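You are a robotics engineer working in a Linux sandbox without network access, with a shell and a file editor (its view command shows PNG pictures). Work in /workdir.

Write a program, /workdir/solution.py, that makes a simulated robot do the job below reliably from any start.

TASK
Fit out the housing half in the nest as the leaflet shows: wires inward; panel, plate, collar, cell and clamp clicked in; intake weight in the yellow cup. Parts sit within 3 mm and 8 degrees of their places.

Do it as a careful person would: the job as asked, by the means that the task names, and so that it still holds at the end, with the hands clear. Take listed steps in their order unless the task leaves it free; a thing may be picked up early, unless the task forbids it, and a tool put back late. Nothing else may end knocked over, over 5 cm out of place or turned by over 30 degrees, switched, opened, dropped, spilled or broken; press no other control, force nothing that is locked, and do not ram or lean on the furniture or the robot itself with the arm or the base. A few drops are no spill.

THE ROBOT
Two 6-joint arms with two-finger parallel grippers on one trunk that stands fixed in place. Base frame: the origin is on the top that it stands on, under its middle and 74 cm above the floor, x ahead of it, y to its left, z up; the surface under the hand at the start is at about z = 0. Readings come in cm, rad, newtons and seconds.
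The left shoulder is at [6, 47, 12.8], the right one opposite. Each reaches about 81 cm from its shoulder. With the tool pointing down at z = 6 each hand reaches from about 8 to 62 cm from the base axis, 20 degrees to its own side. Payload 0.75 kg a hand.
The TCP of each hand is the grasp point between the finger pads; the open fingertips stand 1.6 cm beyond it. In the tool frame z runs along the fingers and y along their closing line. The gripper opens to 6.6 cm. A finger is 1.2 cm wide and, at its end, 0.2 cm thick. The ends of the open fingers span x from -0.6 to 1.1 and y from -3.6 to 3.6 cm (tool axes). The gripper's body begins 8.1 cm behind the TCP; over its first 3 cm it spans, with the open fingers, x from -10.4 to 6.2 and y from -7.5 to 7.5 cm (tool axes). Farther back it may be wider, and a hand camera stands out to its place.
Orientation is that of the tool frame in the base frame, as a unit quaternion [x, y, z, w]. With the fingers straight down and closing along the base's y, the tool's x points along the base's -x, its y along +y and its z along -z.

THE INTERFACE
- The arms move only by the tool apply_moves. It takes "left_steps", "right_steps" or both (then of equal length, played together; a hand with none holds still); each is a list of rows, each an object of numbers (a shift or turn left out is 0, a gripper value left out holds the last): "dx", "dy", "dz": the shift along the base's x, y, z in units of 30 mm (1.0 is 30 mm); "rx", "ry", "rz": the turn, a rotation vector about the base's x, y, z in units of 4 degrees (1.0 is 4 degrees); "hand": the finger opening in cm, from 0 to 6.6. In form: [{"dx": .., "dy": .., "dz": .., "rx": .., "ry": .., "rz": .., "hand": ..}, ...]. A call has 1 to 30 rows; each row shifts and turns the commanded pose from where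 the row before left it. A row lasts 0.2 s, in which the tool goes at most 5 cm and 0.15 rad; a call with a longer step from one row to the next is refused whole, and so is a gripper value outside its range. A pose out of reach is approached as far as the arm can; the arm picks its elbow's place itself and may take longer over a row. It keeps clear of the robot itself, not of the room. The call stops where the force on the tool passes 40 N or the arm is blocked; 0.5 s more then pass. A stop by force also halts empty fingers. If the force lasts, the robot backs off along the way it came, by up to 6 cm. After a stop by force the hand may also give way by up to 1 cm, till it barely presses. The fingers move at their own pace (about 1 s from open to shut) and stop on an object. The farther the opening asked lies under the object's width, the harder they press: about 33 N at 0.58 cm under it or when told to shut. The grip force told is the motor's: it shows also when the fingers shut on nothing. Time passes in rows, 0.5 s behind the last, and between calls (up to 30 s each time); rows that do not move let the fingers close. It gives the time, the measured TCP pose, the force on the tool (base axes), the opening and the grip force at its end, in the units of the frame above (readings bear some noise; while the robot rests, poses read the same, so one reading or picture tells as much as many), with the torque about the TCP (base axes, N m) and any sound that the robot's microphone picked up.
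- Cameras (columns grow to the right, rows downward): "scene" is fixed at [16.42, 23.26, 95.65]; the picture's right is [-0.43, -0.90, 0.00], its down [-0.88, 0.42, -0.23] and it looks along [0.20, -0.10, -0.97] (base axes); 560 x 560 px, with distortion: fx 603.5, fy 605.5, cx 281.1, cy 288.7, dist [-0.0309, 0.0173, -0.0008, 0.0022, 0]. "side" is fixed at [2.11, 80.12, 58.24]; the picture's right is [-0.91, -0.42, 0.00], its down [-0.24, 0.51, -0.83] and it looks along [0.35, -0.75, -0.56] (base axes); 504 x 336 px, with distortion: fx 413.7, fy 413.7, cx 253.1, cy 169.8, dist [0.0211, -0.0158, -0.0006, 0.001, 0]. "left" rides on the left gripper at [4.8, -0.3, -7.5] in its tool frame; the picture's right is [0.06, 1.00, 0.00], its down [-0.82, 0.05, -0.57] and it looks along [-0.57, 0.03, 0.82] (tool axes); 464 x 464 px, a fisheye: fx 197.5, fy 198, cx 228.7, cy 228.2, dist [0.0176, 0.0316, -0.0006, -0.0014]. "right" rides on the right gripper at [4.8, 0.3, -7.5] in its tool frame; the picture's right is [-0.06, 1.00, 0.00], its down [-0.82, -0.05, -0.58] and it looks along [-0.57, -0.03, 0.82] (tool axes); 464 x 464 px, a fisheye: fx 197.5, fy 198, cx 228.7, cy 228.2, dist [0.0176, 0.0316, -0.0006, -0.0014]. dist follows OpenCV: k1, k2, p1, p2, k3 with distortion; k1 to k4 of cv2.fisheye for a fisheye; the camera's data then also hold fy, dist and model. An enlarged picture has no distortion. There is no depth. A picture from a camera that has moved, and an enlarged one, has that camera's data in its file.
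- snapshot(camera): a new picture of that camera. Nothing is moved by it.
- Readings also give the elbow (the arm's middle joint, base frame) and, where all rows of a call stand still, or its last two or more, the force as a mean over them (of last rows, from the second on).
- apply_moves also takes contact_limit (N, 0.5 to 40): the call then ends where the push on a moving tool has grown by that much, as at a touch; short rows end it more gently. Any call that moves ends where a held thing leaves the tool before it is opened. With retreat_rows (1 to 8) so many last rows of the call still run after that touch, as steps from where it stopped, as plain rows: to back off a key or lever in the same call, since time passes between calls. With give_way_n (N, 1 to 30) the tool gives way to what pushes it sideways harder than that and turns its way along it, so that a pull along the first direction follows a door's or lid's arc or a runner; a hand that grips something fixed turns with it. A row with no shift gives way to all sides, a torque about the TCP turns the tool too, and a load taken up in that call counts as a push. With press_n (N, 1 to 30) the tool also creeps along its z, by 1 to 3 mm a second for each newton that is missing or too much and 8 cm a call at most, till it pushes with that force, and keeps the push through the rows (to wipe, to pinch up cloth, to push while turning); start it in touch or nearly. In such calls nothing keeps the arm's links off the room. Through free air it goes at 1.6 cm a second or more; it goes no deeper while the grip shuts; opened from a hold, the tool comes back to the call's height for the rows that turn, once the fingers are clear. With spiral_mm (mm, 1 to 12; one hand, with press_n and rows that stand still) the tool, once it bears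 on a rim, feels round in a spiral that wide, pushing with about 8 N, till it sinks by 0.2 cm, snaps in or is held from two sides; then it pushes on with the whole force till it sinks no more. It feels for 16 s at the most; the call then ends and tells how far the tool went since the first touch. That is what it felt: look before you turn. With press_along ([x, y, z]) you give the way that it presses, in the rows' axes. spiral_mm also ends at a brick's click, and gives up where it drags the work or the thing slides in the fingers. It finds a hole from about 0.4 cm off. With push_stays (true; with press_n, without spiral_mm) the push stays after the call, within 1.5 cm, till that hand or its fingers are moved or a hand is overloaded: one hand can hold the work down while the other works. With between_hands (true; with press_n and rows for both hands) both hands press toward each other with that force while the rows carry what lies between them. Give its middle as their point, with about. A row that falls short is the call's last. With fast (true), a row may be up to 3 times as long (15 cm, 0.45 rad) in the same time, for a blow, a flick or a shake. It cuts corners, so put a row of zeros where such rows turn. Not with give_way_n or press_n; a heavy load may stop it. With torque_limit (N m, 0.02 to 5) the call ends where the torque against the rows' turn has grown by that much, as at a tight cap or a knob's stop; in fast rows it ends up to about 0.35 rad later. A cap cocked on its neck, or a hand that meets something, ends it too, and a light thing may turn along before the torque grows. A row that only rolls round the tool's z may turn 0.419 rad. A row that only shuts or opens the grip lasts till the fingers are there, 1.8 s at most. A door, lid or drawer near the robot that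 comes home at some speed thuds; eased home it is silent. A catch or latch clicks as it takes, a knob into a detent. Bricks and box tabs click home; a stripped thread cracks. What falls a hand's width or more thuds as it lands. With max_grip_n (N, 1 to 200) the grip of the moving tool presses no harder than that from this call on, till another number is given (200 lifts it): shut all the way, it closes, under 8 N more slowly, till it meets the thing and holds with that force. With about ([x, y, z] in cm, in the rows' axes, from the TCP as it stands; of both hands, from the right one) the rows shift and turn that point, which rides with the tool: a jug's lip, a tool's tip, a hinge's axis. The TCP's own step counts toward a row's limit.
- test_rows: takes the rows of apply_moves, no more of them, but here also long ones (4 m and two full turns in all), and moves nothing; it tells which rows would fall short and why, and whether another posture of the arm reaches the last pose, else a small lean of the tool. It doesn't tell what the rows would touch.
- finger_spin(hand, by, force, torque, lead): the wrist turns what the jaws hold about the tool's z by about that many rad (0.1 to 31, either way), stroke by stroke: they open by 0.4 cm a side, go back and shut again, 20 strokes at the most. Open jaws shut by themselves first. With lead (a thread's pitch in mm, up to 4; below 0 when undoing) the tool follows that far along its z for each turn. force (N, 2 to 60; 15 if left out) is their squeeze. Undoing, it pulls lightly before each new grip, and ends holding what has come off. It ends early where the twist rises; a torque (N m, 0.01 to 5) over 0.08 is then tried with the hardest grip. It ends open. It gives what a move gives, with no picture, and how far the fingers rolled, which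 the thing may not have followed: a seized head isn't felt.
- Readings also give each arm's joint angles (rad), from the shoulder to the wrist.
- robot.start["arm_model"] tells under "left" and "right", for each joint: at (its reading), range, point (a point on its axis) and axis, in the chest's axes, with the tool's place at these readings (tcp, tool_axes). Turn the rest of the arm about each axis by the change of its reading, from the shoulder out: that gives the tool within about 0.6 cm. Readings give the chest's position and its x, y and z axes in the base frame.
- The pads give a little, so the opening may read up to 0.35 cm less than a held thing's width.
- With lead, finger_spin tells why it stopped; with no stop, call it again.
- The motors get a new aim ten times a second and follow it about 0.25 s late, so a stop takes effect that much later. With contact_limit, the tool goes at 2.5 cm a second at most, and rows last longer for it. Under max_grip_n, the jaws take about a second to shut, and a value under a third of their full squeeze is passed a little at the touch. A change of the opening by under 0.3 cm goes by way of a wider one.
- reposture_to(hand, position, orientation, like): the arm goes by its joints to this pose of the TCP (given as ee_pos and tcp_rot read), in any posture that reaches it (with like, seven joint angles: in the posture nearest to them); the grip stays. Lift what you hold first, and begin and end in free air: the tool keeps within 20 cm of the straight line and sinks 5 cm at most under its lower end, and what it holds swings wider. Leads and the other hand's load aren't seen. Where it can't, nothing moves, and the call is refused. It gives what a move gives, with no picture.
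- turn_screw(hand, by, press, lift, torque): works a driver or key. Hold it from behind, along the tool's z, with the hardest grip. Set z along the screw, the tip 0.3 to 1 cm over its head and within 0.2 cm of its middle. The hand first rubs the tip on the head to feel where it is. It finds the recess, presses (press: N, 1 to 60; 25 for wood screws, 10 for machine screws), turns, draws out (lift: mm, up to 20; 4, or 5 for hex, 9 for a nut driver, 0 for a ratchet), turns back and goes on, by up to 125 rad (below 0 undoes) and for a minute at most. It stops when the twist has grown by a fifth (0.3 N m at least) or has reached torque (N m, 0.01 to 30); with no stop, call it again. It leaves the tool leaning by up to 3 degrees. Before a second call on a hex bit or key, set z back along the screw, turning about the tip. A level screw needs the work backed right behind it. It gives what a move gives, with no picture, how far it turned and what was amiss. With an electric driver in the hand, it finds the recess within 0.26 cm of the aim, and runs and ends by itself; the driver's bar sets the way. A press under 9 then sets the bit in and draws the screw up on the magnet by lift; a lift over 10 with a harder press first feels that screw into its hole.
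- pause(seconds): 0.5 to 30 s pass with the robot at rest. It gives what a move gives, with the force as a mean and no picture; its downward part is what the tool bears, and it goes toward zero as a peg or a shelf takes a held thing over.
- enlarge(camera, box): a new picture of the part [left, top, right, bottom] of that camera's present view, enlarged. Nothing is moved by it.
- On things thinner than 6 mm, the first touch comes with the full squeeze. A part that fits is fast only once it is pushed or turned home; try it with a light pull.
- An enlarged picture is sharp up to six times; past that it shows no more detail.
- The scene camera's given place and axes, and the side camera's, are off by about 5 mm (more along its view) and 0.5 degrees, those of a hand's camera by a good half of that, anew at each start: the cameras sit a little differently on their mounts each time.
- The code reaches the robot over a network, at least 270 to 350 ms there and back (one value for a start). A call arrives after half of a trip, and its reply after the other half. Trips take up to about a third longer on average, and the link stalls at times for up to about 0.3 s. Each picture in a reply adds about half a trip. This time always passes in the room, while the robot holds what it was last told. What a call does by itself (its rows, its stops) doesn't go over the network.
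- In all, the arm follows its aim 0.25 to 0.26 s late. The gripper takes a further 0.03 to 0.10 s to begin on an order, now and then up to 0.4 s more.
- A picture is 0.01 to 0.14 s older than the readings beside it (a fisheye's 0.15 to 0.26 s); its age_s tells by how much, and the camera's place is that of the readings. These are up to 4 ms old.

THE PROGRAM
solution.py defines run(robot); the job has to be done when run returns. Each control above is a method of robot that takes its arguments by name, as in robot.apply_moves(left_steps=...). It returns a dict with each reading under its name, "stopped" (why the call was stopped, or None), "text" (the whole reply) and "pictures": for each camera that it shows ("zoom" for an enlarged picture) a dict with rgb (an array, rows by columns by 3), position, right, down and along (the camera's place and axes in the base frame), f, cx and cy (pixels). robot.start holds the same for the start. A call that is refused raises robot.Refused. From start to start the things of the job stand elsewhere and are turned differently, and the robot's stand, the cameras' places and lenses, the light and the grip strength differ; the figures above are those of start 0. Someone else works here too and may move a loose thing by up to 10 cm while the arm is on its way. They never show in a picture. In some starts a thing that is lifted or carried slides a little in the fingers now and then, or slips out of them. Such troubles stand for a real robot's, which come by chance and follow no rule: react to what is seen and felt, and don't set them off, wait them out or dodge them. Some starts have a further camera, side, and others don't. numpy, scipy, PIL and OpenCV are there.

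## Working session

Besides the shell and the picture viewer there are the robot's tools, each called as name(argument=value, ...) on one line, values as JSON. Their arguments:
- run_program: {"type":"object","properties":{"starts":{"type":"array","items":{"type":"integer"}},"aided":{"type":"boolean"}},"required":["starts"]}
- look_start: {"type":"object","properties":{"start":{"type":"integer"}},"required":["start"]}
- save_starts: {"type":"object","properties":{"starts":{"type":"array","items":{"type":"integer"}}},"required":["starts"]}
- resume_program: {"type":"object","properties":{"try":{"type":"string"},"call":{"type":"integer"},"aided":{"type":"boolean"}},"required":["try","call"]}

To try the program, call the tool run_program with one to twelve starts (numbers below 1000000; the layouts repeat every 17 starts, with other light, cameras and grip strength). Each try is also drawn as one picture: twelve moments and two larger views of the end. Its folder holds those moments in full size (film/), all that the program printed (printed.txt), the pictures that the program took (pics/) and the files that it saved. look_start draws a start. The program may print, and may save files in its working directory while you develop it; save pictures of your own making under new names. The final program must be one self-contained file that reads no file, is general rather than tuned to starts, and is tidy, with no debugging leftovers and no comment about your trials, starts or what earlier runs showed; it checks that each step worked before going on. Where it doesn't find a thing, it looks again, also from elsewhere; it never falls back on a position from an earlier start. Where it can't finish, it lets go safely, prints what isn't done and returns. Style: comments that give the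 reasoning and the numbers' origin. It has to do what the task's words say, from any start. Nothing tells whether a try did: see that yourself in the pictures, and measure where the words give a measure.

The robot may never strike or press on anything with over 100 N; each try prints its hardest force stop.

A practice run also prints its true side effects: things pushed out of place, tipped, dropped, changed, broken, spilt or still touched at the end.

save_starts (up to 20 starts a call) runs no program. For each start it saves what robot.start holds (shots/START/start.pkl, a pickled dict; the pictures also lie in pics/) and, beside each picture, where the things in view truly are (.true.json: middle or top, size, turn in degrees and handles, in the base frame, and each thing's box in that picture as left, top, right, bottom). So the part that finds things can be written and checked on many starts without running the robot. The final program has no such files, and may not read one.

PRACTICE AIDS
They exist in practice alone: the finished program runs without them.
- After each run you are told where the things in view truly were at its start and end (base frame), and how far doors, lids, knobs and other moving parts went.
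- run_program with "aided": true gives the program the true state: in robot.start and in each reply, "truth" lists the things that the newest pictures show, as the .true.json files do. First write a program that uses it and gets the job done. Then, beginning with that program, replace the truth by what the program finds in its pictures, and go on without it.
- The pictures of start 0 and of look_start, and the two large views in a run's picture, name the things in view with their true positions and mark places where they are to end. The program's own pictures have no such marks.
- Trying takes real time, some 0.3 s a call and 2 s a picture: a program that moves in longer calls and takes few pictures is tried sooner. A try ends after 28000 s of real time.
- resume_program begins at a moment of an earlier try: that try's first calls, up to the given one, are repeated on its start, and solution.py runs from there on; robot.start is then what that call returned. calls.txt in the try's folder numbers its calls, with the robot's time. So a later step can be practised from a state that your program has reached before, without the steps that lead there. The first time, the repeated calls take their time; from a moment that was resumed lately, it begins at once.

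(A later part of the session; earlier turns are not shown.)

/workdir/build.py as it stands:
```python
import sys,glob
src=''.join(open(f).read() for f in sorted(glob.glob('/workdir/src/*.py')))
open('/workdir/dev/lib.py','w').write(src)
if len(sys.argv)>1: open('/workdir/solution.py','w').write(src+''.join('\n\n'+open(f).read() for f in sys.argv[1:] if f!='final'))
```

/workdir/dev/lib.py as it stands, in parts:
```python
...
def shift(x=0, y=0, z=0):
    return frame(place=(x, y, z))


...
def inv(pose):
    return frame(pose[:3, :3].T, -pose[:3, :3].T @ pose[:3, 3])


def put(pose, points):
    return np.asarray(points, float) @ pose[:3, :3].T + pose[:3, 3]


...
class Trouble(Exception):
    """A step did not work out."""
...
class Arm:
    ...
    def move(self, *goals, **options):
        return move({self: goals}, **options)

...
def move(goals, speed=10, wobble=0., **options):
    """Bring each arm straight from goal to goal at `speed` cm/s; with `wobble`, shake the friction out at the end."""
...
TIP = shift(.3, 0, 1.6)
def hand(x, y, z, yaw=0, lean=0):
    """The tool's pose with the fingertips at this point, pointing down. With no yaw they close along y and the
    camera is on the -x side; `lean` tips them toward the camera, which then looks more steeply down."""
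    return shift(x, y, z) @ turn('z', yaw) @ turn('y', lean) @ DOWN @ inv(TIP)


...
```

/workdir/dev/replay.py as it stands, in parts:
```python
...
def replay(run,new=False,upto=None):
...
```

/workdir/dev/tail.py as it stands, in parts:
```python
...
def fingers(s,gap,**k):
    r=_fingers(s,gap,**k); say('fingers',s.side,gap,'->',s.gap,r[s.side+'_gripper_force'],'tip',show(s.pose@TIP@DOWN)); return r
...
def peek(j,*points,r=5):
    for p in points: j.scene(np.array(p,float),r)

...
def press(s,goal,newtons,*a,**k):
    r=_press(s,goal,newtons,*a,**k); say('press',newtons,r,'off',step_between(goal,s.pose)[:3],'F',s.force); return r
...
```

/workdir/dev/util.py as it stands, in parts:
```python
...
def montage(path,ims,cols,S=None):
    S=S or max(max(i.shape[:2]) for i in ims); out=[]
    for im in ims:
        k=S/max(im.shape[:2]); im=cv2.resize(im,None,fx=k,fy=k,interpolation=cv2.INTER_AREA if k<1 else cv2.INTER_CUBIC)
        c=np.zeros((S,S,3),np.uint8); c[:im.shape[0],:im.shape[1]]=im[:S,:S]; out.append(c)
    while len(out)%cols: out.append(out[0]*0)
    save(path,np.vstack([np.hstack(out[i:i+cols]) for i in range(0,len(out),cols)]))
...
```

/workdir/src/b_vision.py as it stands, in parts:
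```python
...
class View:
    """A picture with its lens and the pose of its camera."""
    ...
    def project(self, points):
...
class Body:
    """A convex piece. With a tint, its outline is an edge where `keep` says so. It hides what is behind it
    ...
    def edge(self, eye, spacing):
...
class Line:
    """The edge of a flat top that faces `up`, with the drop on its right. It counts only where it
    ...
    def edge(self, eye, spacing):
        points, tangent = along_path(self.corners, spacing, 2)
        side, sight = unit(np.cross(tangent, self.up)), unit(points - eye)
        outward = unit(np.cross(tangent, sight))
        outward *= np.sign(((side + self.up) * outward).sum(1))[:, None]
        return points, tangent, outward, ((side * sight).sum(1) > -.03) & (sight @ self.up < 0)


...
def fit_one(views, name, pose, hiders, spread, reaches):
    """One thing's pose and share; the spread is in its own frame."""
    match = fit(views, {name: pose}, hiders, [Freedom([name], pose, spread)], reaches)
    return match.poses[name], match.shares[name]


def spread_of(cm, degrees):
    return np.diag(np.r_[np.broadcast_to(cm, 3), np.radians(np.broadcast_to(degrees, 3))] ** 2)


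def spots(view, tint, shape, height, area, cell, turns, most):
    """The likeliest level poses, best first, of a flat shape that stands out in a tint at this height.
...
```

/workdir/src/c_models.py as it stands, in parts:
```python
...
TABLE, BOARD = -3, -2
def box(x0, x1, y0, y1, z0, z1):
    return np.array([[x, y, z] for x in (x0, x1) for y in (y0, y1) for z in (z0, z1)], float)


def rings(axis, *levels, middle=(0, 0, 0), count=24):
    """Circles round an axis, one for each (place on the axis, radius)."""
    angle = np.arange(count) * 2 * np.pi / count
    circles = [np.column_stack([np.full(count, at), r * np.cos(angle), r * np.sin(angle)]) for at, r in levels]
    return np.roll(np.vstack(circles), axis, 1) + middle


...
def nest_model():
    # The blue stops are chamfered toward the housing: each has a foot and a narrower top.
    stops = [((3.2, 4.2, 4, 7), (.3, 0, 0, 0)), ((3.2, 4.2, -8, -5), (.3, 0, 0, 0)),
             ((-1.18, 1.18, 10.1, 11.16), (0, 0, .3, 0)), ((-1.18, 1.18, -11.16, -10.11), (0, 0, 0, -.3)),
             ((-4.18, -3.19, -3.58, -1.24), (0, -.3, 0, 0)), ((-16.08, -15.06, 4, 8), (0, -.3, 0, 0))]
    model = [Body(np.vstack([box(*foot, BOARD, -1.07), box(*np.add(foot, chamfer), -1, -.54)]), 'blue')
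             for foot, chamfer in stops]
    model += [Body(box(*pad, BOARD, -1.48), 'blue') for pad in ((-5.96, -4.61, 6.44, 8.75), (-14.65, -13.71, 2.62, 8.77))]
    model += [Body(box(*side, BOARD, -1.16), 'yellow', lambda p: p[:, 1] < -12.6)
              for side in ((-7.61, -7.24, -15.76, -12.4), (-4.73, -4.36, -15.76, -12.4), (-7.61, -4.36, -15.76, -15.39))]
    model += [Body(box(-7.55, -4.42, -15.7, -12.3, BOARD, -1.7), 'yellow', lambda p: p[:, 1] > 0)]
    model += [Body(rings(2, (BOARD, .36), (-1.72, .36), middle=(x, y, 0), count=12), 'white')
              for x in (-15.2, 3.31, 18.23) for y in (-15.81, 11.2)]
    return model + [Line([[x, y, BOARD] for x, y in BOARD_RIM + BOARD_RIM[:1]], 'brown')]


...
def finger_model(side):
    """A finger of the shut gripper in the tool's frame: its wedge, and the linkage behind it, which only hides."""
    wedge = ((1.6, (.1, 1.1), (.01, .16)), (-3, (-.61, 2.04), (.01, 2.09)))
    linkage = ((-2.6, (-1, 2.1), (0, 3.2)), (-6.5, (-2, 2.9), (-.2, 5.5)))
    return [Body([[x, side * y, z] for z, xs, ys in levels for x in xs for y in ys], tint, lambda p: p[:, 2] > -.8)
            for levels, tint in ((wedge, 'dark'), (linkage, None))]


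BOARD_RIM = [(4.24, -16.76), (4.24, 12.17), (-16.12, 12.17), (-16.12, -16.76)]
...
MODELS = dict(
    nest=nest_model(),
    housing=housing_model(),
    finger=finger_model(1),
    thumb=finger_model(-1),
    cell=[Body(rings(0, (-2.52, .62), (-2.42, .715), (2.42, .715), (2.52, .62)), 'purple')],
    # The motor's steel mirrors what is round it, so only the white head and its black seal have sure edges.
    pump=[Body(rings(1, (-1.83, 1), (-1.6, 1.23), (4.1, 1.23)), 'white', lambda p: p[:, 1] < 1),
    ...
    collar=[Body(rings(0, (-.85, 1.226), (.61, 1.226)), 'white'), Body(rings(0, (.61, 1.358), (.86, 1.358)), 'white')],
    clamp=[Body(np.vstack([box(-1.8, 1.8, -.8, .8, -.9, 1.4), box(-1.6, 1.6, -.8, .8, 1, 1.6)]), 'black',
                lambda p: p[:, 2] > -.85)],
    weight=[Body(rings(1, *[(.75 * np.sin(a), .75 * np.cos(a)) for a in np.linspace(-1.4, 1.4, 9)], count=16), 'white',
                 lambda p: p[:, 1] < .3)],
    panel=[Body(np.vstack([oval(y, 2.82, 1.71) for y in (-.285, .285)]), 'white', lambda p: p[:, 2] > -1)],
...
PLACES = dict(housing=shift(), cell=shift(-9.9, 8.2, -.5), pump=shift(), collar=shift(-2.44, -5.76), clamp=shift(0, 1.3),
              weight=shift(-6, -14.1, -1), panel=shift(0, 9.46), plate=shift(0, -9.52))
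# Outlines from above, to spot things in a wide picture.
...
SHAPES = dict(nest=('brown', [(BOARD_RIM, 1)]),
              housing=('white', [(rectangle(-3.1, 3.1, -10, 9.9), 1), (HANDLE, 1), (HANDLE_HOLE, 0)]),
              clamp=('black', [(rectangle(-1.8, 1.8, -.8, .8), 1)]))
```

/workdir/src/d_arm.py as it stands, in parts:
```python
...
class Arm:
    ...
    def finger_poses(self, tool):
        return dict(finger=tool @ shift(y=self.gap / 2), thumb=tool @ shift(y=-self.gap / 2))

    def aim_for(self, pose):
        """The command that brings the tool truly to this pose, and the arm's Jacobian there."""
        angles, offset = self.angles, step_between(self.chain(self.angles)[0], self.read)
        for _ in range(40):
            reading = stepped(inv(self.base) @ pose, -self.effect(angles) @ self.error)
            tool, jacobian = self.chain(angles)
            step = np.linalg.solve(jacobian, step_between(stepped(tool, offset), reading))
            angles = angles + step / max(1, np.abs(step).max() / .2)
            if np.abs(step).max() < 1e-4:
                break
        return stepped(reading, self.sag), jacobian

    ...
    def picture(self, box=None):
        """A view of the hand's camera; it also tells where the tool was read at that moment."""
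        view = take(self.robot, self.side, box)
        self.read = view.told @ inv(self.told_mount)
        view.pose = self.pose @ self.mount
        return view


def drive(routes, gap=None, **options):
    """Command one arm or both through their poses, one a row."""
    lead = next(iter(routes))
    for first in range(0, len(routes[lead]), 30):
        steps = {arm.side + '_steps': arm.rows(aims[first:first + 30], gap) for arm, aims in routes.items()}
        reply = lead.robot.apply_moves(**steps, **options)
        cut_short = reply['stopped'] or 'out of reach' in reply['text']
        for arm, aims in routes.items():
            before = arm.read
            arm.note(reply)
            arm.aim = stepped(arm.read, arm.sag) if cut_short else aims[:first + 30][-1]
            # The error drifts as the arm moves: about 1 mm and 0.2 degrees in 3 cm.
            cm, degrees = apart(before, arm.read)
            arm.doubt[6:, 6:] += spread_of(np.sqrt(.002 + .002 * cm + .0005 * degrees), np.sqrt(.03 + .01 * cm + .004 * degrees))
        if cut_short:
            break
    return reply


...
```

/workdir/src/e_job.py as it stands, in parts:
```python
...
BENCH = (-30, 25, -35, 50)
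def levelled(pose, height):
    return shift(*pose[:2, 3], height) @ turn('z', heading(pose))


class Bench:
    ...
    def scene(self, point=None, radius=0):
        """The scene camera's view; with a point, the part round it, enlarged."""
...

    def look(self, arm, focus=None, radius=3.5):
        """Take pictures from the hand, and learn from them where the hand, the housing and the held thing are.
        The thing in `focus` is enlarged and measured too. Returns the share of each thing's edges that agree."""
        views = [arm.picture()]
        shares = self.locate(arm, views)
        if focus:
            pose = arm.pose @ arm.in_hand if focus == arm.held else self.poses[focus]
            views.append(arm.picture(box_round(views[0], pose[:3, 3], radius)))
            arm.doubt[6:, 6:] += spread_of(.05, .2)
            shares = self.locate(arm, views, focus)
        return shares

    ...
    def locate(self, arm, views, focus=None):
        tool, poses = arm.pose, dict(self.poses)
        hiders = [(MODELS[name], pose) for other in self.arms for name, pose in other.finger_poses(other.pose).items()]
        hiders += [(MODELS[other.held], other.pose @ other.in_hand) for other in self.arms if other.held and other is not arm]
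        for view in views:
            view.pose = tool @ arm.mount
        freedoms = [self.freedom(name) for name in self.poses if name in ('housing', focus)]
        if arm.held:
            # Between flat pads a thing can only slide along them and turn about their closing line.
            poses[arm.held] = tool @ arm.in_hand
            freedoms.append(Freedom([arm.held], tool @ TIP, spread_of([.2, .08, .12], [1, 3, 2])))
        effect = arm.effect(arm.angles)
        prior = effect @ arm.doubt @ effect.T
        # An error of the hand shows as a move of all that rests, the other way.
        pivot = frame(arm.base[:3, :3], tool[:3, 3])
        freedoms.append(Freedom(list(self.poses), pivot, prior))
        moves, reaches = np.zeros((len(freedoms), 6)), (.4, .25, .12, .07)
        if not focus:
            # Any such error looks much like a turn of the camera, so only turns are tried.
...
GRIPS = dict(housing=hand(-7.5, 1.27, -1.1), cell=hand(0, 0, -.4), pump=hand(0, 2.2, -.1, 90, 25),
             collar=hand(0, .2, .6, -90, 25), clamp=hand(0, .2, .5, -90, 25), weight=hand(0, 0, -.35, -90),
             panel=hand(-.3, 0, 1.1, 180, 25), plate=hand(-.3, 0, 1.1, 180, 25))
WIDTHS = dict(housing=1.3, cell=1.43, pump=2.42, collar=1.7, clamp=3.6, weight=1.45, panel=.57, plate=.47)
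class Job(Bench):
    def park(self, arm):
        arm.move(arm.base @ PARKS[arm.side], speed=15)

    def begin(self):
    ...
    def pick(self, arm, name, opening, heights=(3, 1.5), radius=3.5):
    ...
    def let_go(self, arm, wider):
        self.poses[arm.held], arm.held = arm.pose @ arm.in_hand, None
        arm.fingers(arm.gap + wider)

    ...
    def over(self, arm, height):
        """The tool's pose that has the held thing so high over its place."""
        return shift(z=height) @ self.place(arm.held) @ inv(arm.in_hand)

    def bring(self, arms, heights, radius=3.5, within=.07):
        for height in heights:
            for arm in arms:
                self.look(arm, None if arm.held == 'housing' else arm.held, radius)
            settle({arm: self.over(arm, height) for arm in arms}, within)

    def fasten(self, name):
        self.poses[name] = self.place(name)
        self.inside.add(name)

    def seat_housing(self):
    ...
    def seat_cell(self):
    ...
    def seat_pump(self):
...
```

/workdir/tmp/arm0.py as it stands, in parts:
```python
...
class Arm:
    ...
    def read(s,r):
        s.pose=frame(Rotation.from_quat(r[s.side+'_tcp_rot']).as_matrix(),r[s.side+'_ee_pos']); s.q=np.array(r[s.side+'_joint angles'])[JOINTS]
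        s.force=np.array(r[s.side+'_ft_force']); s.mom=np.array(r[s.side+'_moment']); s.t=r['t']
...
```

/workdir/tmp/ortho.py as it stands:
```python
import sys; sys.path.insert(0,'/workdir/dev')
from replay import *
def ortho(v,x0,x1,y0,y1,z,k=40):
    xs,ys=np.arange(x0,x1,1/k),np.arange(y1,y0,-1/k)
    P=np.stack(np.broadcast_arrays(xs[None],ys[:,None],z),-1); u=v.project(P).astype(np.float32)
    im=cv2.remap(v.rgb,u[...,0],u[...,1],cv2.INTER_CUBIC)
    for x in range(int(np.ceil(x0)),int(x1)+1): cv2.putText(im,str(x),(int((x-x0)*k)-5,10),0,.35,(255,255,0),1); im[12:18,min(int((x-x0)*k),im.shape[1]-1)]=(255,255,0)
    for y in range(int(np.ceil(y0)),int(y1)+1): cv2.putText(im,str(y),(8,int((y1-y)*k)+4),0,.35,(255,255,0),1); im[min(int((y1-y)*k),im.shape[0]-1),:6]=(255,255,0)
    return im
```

View /workdir/tmp/m.png

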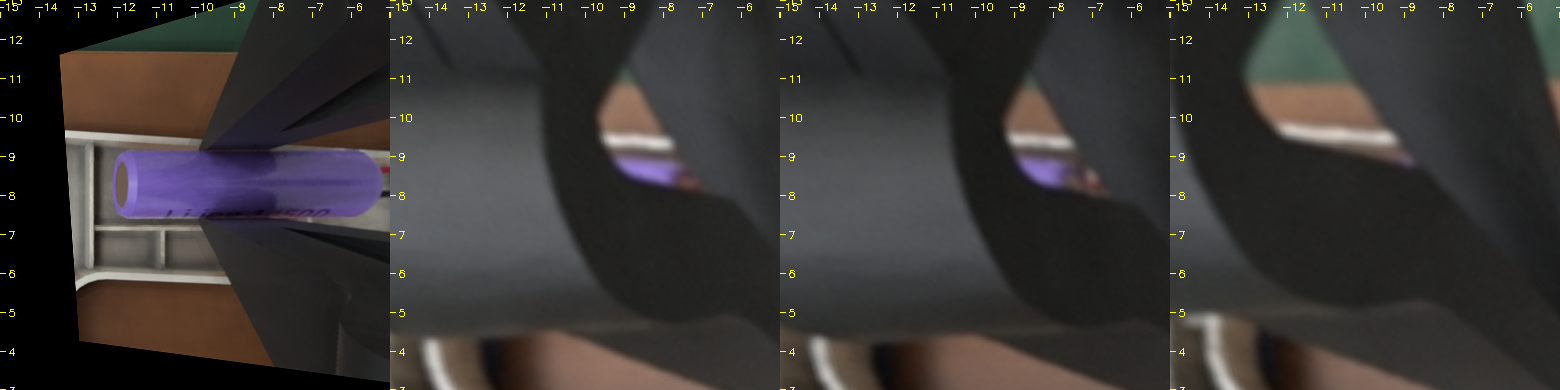

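```bash
cd /workdir
python3 - <<'E'
s=open('src/c_models.py').read()
s=s.replace("""np.vstack([box(-1.8, 1.8, -.8, .8, -.9, 1.4), box(-1.6, 1.6, -.8, .8, 1, 1.6)]), 'black',
                lambda p: p[:, 2] > -.85)],""","""np.vstack([box(-1.8, 1.8, -.8, .8, -.9, 1.45), box(-1.65, 1.65, -.8, .8, 1, 1.6)]), 'black',
                lambda p: p[:, 2] > -.85)],""")
s=s.replace("""    weight=[Body(rings(1, *[(.75 * np.sin(a), .75 * np.cos(a)) for a in np.linspace(-1.4, 1.4, 9)], count=16), 'white',
                 lambda p: p[:, 1] < .3)],""","""    weight=[Body(rings(1, *[(.72 * np.sin(a), .72 * np.cos(a)) for a in np.linspace(-1.4, 1.4, 9)], count=16), 'white'),
            Body(rings(1, (.5, .33), (1.45, .3), count=12), 'white', lambda p: p[:, 1] < 1.4)],""")
s=s.replace("weight=shift(-6, -14.1, -1)","weight=shift(-6, -14.1, -1.27)")
open('src/c_models.py','w').write(s)
s=open('src/e_job.py').read()
s=s.replace("panel=hand(-.3, 0, 1.1, 180, 25), plate=hand(-.3, 0, 1.1, 180, 25)","panel=hand(.4, 0, 1.25, 180, 25), plate=hand(.4, 0, 1.25, 180, 25)")
s=s.replace("spread_of([.2, .08, .12], [1, 3, 2])","spread_of([.2, .04, .12], [1, 3, 1.5])")
s=s.replace('''    def look(self''','''    def find_clamp(self):
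        """Black on dark green is faint from afar, so the likeliest spots are each enlarged."""
        for spot in spots(self.scene(), *SHAPES['clamp'], TABLE + 2.5, BENCH, .2, range(-90, 90, 10), 8):
            view = self.scene(spot[:3, 3], 4)
            pose, share = fit_one([view], 'clamp', levelled(spot, TABLE + .9), [], spread_of([.4, .4, .03], [.3, .3, 8]), (.5, .3, .15, .1))
            if share > .8:
                self.poses['clamp'], self.heights['clamp'] = pose, TABLE + .9
                return
        raise Trouble('the clamp is not in sight')

    def look(self''',1)
s+='''
    def click(self, arm, height):
        name = arm.held
        arm.move(self.over(arm, height), speed=2, wobble=1)
        if not any(arm.press(self.over(arm, 0), newtons) for newtons in (8, 14, 20)):
            raise Trouble(f'the {name} did not click in')
        self.let_go(arm, .8)
        self.fasten(name)
        arm.move(shift(z=4) @ arm.pose, speed=5)

    def seat_clamp(self):
        arm = self.left
        self.park(arm)
        self.find_clamp()
        self.pick(arm, 'clamp', 1.8, (6, 3, 2))
        arm.move(shift(z=10) @ arm.pose, speed=6)
        arm.move(self.over(arm, 8), self.over(arm, 3.2), wobble=1.3)
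        self.bring([arm], (2.4, 1))
        self.click(arm, .7)

    def seat_end(self, name):
        arm = self.left
        arm.move(shift(z=4) @ arm.pose)
        self.pick(arm, name, 1.4)
        arm.move(shift(z=3.5) @ arm.pose, speed=4, wobble=1)
        self.look(arm, name)
        arm.move(self.over(arm, 3.5), self.over(arm, 2), speed=5, wobble=1.3)
        self.bring([arm], (1.2, .6))
        self.click(arm, .4)
'''
open('src/e_job.py','w').write(s)
E
cat > tmp/main.py <<'E'
def main(robot):
    j=Job(robot); j.begin(); j.seat_housing(); j.seat_cell()
    try: j.seat_pump(); j.seat_clamp(); j.seat_end('panel'); j.seat_end('plate')
    finally:
        for a in j.arms: a.fingers(a.gap+.8); a.move(shift(z=8)@a.pose); j.park(a)
        j.scene(); peek(j,(-2,-9,0),(0,5,0),(-9,7,0),r=8)
E
python3 build.py dev/tail.py tmp/main.py && python3 -c "import solution"
```

```text
(no output)
```

run_program(starts=[0], aided=true)

```text
start 0: the program ran to its end; ended at 622 s after 199 calls; force stops 0; side effects: none; picture: runs/017_start0/film.png
truly, at the start (base frame, cm): bare housing half middle [39.3, 32.5, 0.8], turned -82.0 degrees; leaded pump middle [46.7, 9.7, 3.0], turned -90.0 degrees; piped intake weight middle [40.7, -3.6, 1.7], turned 90.0 degrees; leaded switch panel middle [46.7, 19.4, 3.0], turned -90.0 degrees; leaded lamp plate middle [46.7, 0.5, 3.0], turned -90.0 degrees; leaded battery cell middle [41.7, 13.8, 2.5], turned -180.0 degrees; piped bottle collar middle [44.3, 4.2, 3.0], turned -90.0 degrees; pump clamp middle [19.4, 30.8, 1.3], turned -78.0 degrees; crank case middle [35.5, -13.5, 3.6], turned -90.0 degrees; diaphragm holder middle [27.0, -16.5, 0.7], turned -90.0 degrees; short intake tube middle [41.2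, 1.4, 2.0]; large motor middle [44.0, -13.5, 3.2], turned -90.0 degrees; red cell wire middle [43.4, 12.2, 1.7]; black cell wire middle [43.6, 11.7, 1.7]; wobble plate middle [37.0, -21.5, 0.9], turned -90.0 degrees; short feed tube middle [46.9, 5.0, 3.3]
truly, at the end (base frame, cm): bare housing half middle [29.4, 10.1, 2.0], turned -91.0 degrees; leaded pump middle [35.3, 9.8, 3.0], turned -92.0 degrees; piped intake weight middle [29.3, -3.6, 1.7], turned 90.0 degrees; leaded switch panel middle [46.7, 19.4, 3.0], turned -90.0 degrees; leaded lamp plate middle [46.7, 0.5, 3.0], turned -90.0 degrees; leaded battery cell middle [25.6, 18.4, 2.5], turned -91.0 degrees; piped bottle collar middle [32.8, 4.2, 3.0], turned -90.0 degrees; pump clamp middle [35.4, 11.3, 3.4], turned -91.0 degrees; red cell wire middle [37.3, 17.6, 2.8]; black cell wire middle [37.7, 16.7, 2.7]; black motor wire middle [41.0, 16.0, 3.2]; red motor wire middle [42.6, 15.6, 3.1]; short feed tube middle [35.4, 5.0, 3.4]; diaphragm holder middle [27.0, -16.5, 0.7], turned -90.0 degrees; wobble plate middle [37.0, -21.5, 0.9], turned -90.0 degrees; short intake tube middle [29.8, 1.5, 2.0]
ution.py", line 998, in main
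    try: j.seat_pump(); j.seat_clamp(); j.seat_end('panel'); j.seat_end('plate')
                                        ~~~~~~~~~~^^^^^^^^^
  File "solution.py", line 932, in seat_end
    self.click(arm, .4)
    ~~~~~~~~~~^^^^^^^^^
  File "solution.py", line 909, in click
    raise Trouble(f'the {name} did not click in')
<run_path>.Trouble: the panel did not click in
```

```bash
cd /workdir; ./L 124 | grep -v "^ *[0-9]* fit .* v1 housing" | head -50
```

```text
124 fit 33 v2 housing 0.82/440 [-0.15 -0.01 0.01 -0.13 0.21 -1.23] | pump 0.97/201 [-0.14 0.1 0.42 -1.78 0.33 -1.34] | nest 0.92/274 [-0.03 -0.06 -0.04 0.01 0.08 0.12]
127 fit 34 v1 clamp 0.82/42 [-16.08 20.73 -2.1 0 0 11.81]
131 fit 36 v2 housing 0.70/130 [-0.05 -0.01 0 0.01 0.02 -1.06] | clamp 0.90/188 [-15.99 20.71 -2.11 0.01 0 12.11] | nest 0.39/57 [-0.01 0.03 -0.16 -0.44 0.07 0.03]
135 settle 4 [0.14 0.09 0.1]
137 fit 38 v2 housing 0.59/115 [-0.03 -0.05 0 -0.04 -0.05 -1.14] | clamp 0.99/136 [-15.95 20.72 -2.1 0 0 11.98] | nest 0.33/39 [-0.01 0 0 0 -0.01 0.02]
139 settle 2 [-0.02 0.02 0.02]
141 fingers left 0 -> 3.56 33.4 tip [-16.1 21.13 -1.63 -0.07 25.19 -77.87]
146 fit 40 v2 housing 0.81/450 [-0.13 0.04 0.01 -0.1 0.22 -1.15] | clamp 0.95/72 [-0.32 1.17 2.26 0.14 0.84 -1.83] | nest 0.77/167 [0.01 0 0.01 0.01 -0.02 0]
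150 settle 4 [-0.02 -0.04 0.04]
152 fit 42 v2 housing 0.81/446 [-0.14 0.04 0.02 -0.11 0.21 -1.19] | clamp 0.96/73 [-0.15 1.2 2.47 -0.31 -0.13 -1.02] | nest 0.80/194 [0.03 0 0 0.01 -0.01 0]
156 settle 4 [-0.02 0.1 -0.27]
158 TEXT None heard: snap
158 press 8 True off [0.01 -0.04 -0.02] F [0.8 1.2 7.9]
159 fingers left 4.36 -> 4.35 0.1 tip [-0.44 1.54 -0.15 -0.79 24.87 -91.04]
165 fit 44 v2 panel 0.86/226 [11.17 9.43 -0.02 0.04 0 -0.03] | housing 0.51/74 [-0.12 0.06 0 0.01 0 -0.81] | nest 0.29/25 [-0.03 -0.02 0.15 0.42 -0.33 0.06]
166 settle 1 [-0.06 0.06 0]
168 fingers left 0 -> 0.0 23.5 tip [11.69 9.49 1.17 -0.32 24.85 179.7]
171 fit 46 v2 housing 0.43/22 [-0.14 0.09 0 0.01 0 -0.83] | panel 0.05/3 [11.08 9.36 3.4 0.38 0.39 -0.19] | nest 0.06/4 [-0.01 0.02 0.06 -0.2 -0.13 0.03]
175 fit 48 v2 housing 0.73/153 [-0.13 -0.03 0 -0.02 0.01 -1.1] | panel 0.42/25 [-0.24 9.45 3.15 -0.87 -1.35 -0.57] | nest 0.89/253 [0.06 -0.02 -0.15 -0.25 0.63 0.11]
179 settle 4 [0.13 -0.04 0.26]
181 fit 50 v2 housing 0.83/181 [-0.18 -0.13 -0.01 -0.01 0.03 -1.13] | panel 0.44/28 [0.06 9.19 1.38 -0.38 -0.12 -0.53] | nest 0.66/176 [-0.02 0.03 0 -0.09 0.05 0.11]
185 settle 4 [-0.06 0.04 -0.13]
187 press 8 False off [-0.38 0.33 -0.5] F [3.3 -2.8 0.9]
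188 press 14 False off [-0.89 0.78 -1.3] F [-1.1 4.6 -1.8]
189 press 20 False off [-1.28 0.94 -1.92] F [3 -2.5 0.1]
190 fingers left 0.8 -> 0.79 0.1 tip [-0.91 10.29 -0.77 -2.59 21.14 179.31]
192 TEXT None left hand out of reach, approached as far as the arm can: row 6 (row 6: joint 6 at its end (1 is at the shoulder); short by 3.1 cm and 0.122 rad)
193 fingers right 3.2 -> 3.18 0.1 tip [-12.7 -42.68 25.98 2.37 0.08 0.27]
199 Traceback (most recent call last):
 File "solution.py", line 976, in run
 try: main(rec)
 ~~~~^^^^^
 File "solution.py", line 998, in main
 try: j.seat_pump(); j.seat_clamp(); j.seat_end('panel'); j.seat_end('plate')
 ~~~~~~~~~~^^^^^^^^^
 File "solution.py", line 932, in seat_end
 self.click(arm, .4)
 ~~~~~~~~~~^^^^^^^^^
 File "solution.py", line 909, in click
 raise Trouble(f'the {name} did not click in')
<run_path>.Trouble: the panel did not click in
```

```bash
cd /workdir; ./R . 43 44.1 45 46.1 42.1 38.1 2>&1 | tail -3; ./L 160 | head -8
```

```text
164 fit 43 v1 housing 0.48/72 [-0.11 0.05 0 0.01 -0.04 -0.76] | nest 0.31/26 [0.06 -0.14 0.29 -0.12 -1.05 -0.02]
165 fit 44 v2 panel 0.86/226 [11.17 9.43 -0.02 0.04 0 -0.03] | housing 0.51/74 [-0.12 0.06 0 0.01 0 -0.81] | nest 0.29/25 [-0.03 -0.02 0.15 0.42 -0.33 0.06]
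166 settle 1 [-0.06 0.06 0]
168 fingers left 0 -> 0.0 23.5 tip [11.69 9.49 1.17 -0.32 24.85 179.7]
170 fit 45 v1 housing 0.46/23 [-0.13 0.07 0 0.01 0.01 -0.82] | panel 0.00/0 [11.07 9.37 3.46 0.14 0.28 -0.24] | nest 0.06/4 [-0.01 0.02 0.03 -0.07 -0.05 0]
171 fit 46 v2 housing 0.43/22 [-0.14 0.09 0 0.01 0 -0.83] | panel 0.05/3 [11.08 9.36 3.4 0.38 0.39 -0.19] | nest 0.06/4 [-0.01 0.02 0.06 -0.2 -0.13 0.03]
174 fit 47 v1 housing 0.57/68 [-0.12 0.05 0 -0.06 0.01 -1.15] | panel 0.31/4 [-0.17 9.44 3.02 -0.8 -0.96 -0.51] | nest 0.85/116 [0.14 -0.06 -0.59 0.6 0.51 0]
175 fit 48 v2 housing 0.73/153 [-0.13 -0.03 0 -0.02 0.01 -1.1] | panel 0.42/25 [-0.24 9.45 3.15 -0.87 -1.35 -0.57] | nest 0.89/253 [0.06 -0.02 -0.15 -0.25 0.63 0.11]
```

View /workdir/tmp/m.png

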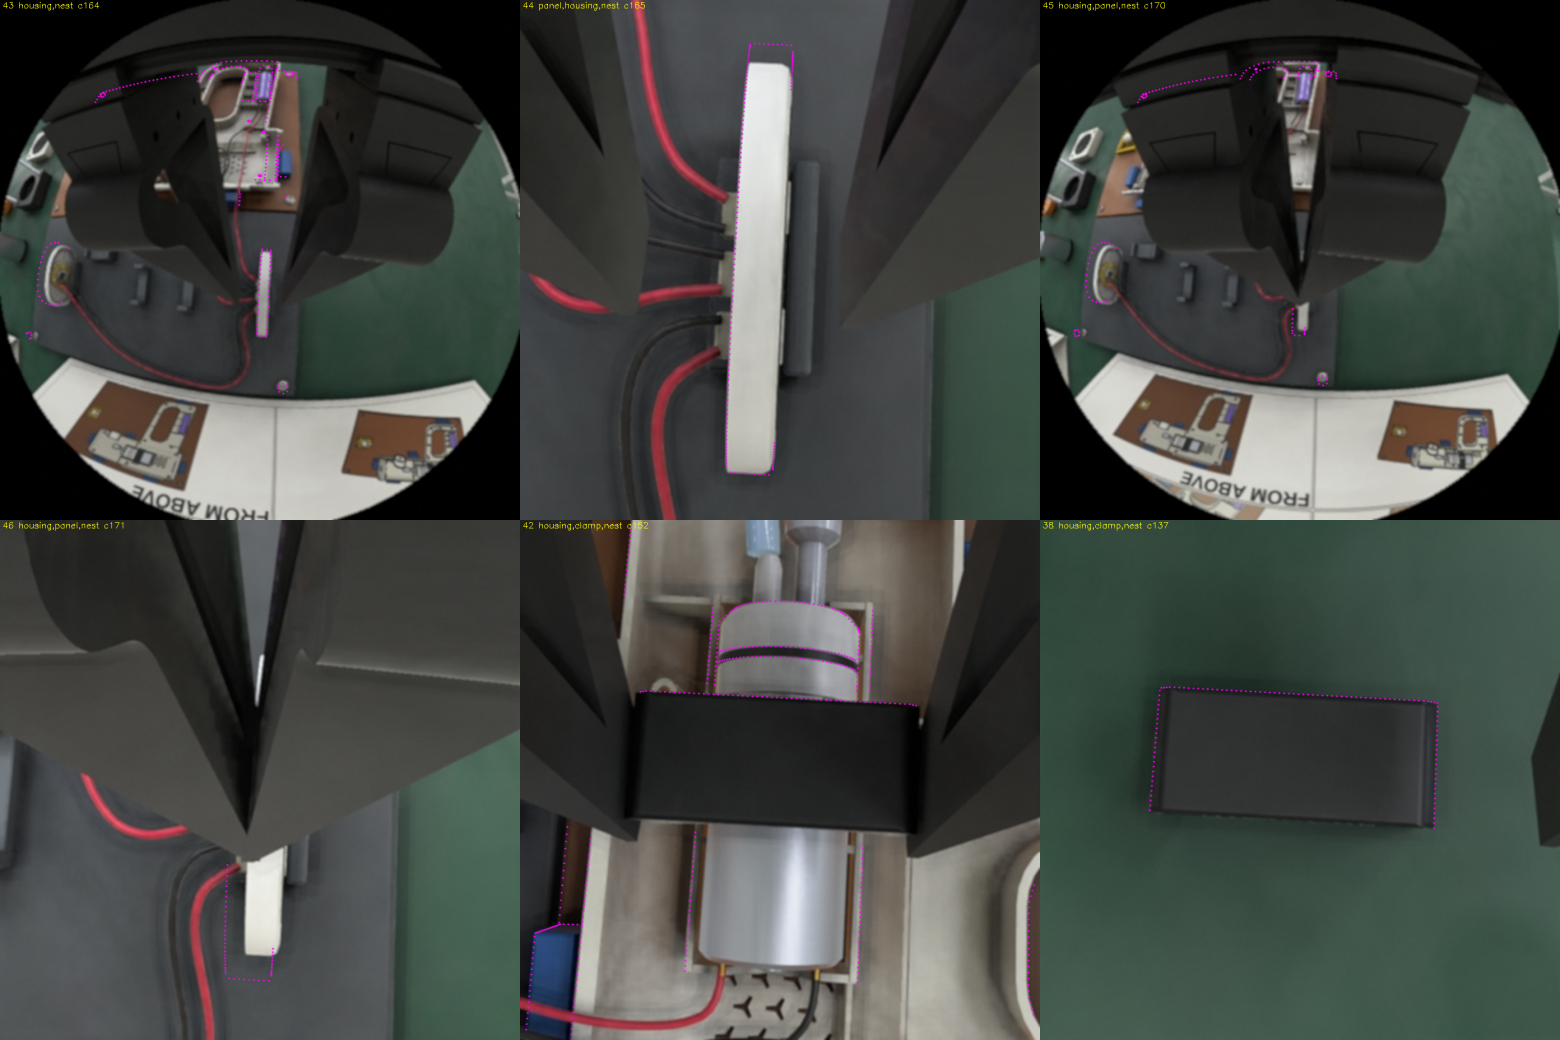

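```bash
cd /workdir; cat > tmp/hid.py <<'E'
import sys; sys.path.insert(0,'/workdir/tmp')
from ortho import *
g=replay(glob.glob('runs/017*')[0]); F=g['FITS']; pickle.dump([(n,nm,[dict(vars(v),channels={}) for v in vs],t,[p for _,p in h[:2]]) for n,nm,vs,t,h in F],open('tmp/f17.pkl','wb'))
E
python3 tmp/hid.py; cat > tmp/hid2.py <<'E'
import sys; sys.path.insert(0,'/workdir/tmp')
from ortho import *
F=pickle.load(open('tmp/f17.pkl','rb'))
def mk(d): v=View.__new__(View); vars(v).update(d); return v
def fm(side):
    wedge = ((1.6, (.1, 1.1), (.01, .16)), (-3, (-.61, 2.04), (.01, 2.09)))
    linkage = ((-2.6, (-1, 2.1), (.1, 2.2)), (-3.4, (-1, 2.1), (0, 4.3)), (-8, (-1, 2.2), (0, 5)))
    return [Body([[x, side * y, z] for z, xs, ys in levels for x in xs for y in ys]) for levels in (wedge,linkage)]
palm=Body(box(-10.4,2,-7.5,7.5,-11,-7.4))
ims=[]
for i in (43,45,5,37,41,11):
    n,nm,vs,t,h=F[i]; v=mk(vs[0]); S=2
    im=cv2.resize(np.uint8(255*(v.rgb/255.)**.6),None,fx=S,fy=S)
    tool=h[0].copy(); tool[:3,3]=(h[0][:3,3]+h[1][:3,3])/2
    for bodies,P in ((fm(1),h[0]),(fm(-1),h[1]),([palm],tool)):
        for b in bodies:
            pts,_,_,_=b.edge(put(inv(P),v.pose[:3,3]),.03)
            for u in v.project(put(P,pts))*S: cv2.circle(im,(int(u[0]),int(u[1])),1,(255,0,255),-1)
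    ims.append(im)
montage('tmp/m.png',ims,3,520)
E
python3 tmp/hid2.py
```

```text
Traceback (most recent call last):
  File "sol", line 976, in run
  File "sol", line 998, in main
  File "sol", line 932, in seat_end
  File "sol", line 909, in click
sol.Trouble: the panel did not click in
Traceback (most recent call last):
  File "/workdir/tmp/hid2.py", line 14, in <module>
    tool=h[0].copy(); tool[:3,3]=(h[0][:3,3]+h[1][:3,3])/2
         ~^^^
IndexError: list index out of range
```

View /workdir/tmp/m.png

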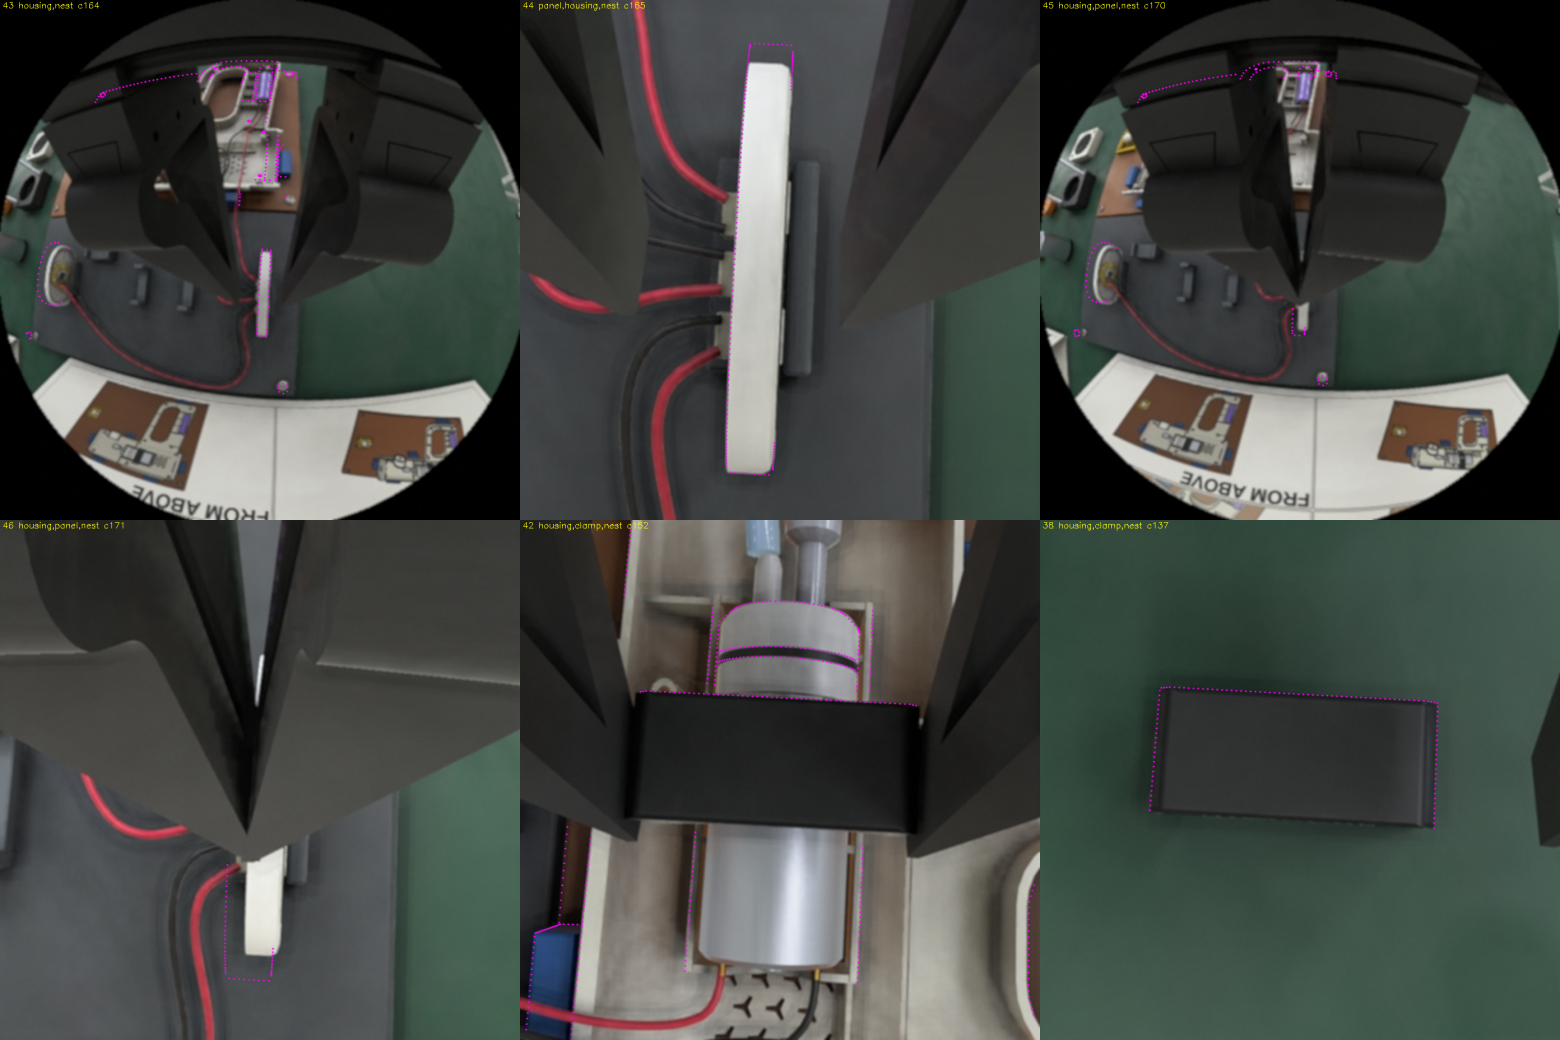

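```bash
cd /workdir; sed -i 's/(43,45,5,37,41,11)/(43,45,6,37,41,11)/' tmp/hid2.py; python3 tmp/hid2.py && echo ok
```

```text
ok
```

View /workdir/tmp/m.png

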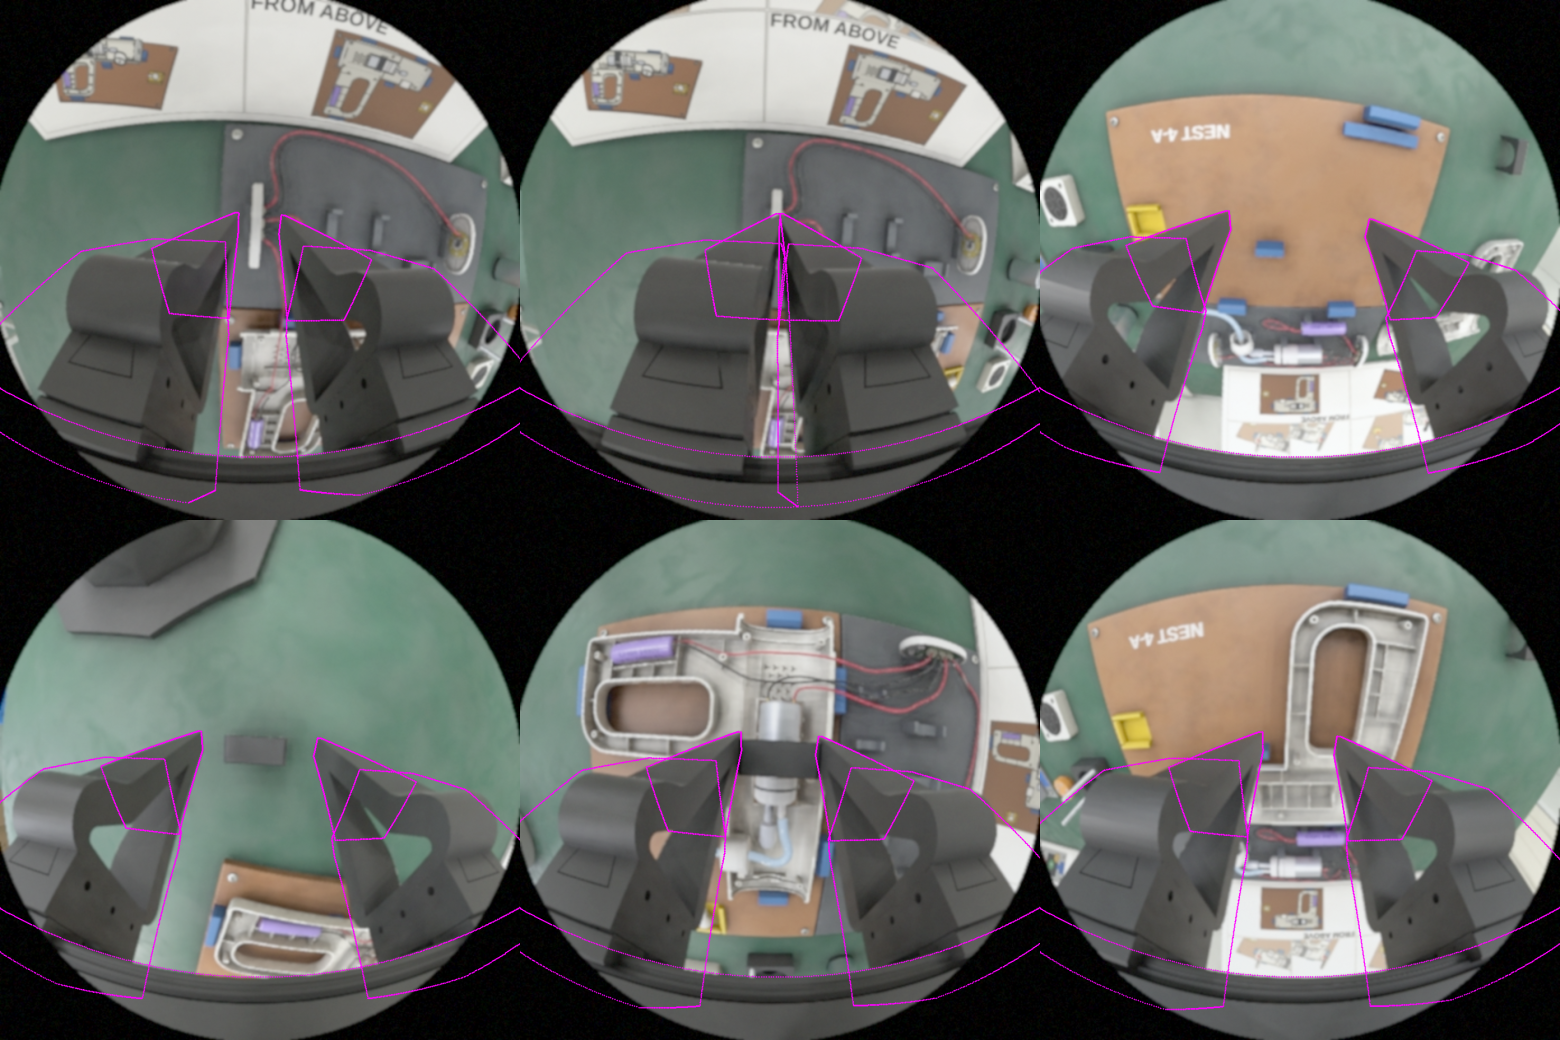

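```bash
cd /workdir; ./L 0 | grep "v1.*nest" | sed 's/^ *\([0-9]*\) fit \([0-9]*\).*nest/\1 \2/' | tr '\n' ';' | cut -c1-1900; python3 - <<'E'
s=open('src/c_models.py').read()
s=s.replace("""    linkage = ((-2.6, (-1, 2.1), (0, 3.2)), (-6.5, (-2, 2.9), (-.2, 5.5)))
""","""    linkage = ((-3, (-1, 2.1), (.1, 2.2)), (-3.5, (-1, 2.1), (0, 3.1)), (-8, (-1, 2.2), (0, 3)))
""")
s=s.replace("""    thumb=finger_model(-1),
""","""    thumb=finger_model(-1),
    palm=[Body(box(-10.4, 2, -7.5, 7.5, -11, -7.4))],
""")
s=s.replace("""    return model + [Line([[x, y, BOARD] for x, y in BOARD_RIM + BOARD_RIM[:1]], 'brown')]""",
"""    tray = [Line([[x, y, BOARD] for x in xs], 'black') for xs, y in (((4.5, 19), -16.76), ((19, 4.5), 12.17))]
    return model + tray + [Line([[x, y, BOARD] for x, y in BOARD_RIM + BOARD_RIM[:1]], 'brown')]""")
open('src/c_models.py','w').write(s)
s=open('src/d_arm.py').read()
s=s.replace('''    def aim_for(''','''    def hiders(self):
        parts = dict(self.finger_poses(self.pose), palm=self.pose)
        return [(MODELS[name], pose) for name, pose in parts.items()]

    def aim_for(''',1)
s=s.replace("np.sqrt(.002 + .002 * cm + .0005 * degrees)","np.sqrt(.003 + .004 * cm + .001 * degrees)")
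open('src/d_arm.py','w').write(s)
s=open('src/e_job.py').read()
s=s.replace("[(MODELS[name], pose) for other in self.arms for name, pose in other.finger_poses(other.pose).items()]","self.left.hiders() + self.right.hiders()")
s=s.replace("""        views = [arm.picture()]
""","""        doubt, views = arm.doubt.copy(), [arm.picture()]
""").replace("            arm.doubt[6:, 6:] += spread_of(.05, .2)\n","            arm.doubt = doubt\n")
s=s.replace("""        arm.move(shift(z=4) @ arm.pose)
        self.pick(arm, name, 1.4)
""","""        # From over the tray this way round, the gripper hides the nest; so the hand first finds itself here.
        arm.move(shift(z=2) @ arm.pose, shift(-4, 0, 6) @ PLACES[name] @ GRIPS[name], wobble=1.3)
        self.look(arm)
        self.pick(arm, name, 1.4, (3, 2, 1.5))
""")
open('src/e_job.py','w').write(s)
E
python3 build.py dev/tail.py tmp/main.py && python3 -c "import solution"
```

```text
3 0 0.95/306 [-0.14 -0.46 -0.35 0.33 0.15 0.07];3 1 0.48/155 [0.2 0.47 -0.31 -0.33 0.14 0.18];10 4 0.97/290 [0.35 -0.95 -0.16 -0.78 -1.08 0.48];18 6 0.93/262 [0.01 -1.78 0.33 -2.05 -1.51 -1.2];22 7 0.90/65 [-0.39 -0.05 -0.23 0.43 0.4 -0.03];25 8 0.77/46 [-0.03 -0.04 -0.02 -0.06 0.08 -0.06];34 9 1.00/67 [0.12 0.08 0.17 0.02 0.17 0.01];36 10 1.00/81 [0 -0.02 0.01 0.13 0.1 0.07];41 11 0.91/148 [-0.02 -0.04 -0.03 -0.1 -0.42 -0.01];44 12 0.67/86 [0.25 0.27 -0.12 -0.08 0.67 0.06];53 14 0.80/106 [-0.31 -0.18 0.1 0.02 -0.38 -0.23];59 16 0.79/95 [-0.01 0 -0.01 0.03 -0.06 -0.06];76 18 0.73/36 [0.18 -0.28 -0.19 0.2 0.63 0.18];84 20 0.87/55 [0.49 0.42 0.31 0.04 -0.17 -0.1];95 22 0.83/120 [-0.01 -0.06 0.19 0.44 -0.39 -0.1];97 24 0.94/116 [-0.11 0.11 0.07 -0.16 -0.25 -0.04];103 26 0.79/93 [0.05 -0.02 0.05 0.03 -0.09 -0.09];105 28 0.89/109 [-0.05 -0.05 0.01 0.05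 -0.16 0.01];115 30 0.86/85 [0.04 -0.04 0.04 0.02 -0.04 -0.13];123 32 0.83/157 [0.05 0.07 0.03 0.1 -0.12 -0.04];130 35 0.39/57 [0.12 0.59 0.27 -0.43 0.78 -0.29];136 37 0.33/39 [-0.03 -0.03 0 0.04 -0.03 0.03];145 39 0.81/152 [0.09 -0.1 0.04 0.15 -0.16 0.33];151 41 0.84/156 [-0.01 0.02 -0.01 0.03 0.04 0];164 43 0.31/26 [0.06 -0.14 0.29 -0.12 -1.05 -0.02];170 45 0.06/4 [-0.01 0.02 0.03 -0.07 -0.05 0];174 47 0.85/116 [0.14 -0.06 -0.59 0.6 0.51 0];180 49 0.83/120 [0.06 0.06 0.03 0.03 0.06 -0.11];
```

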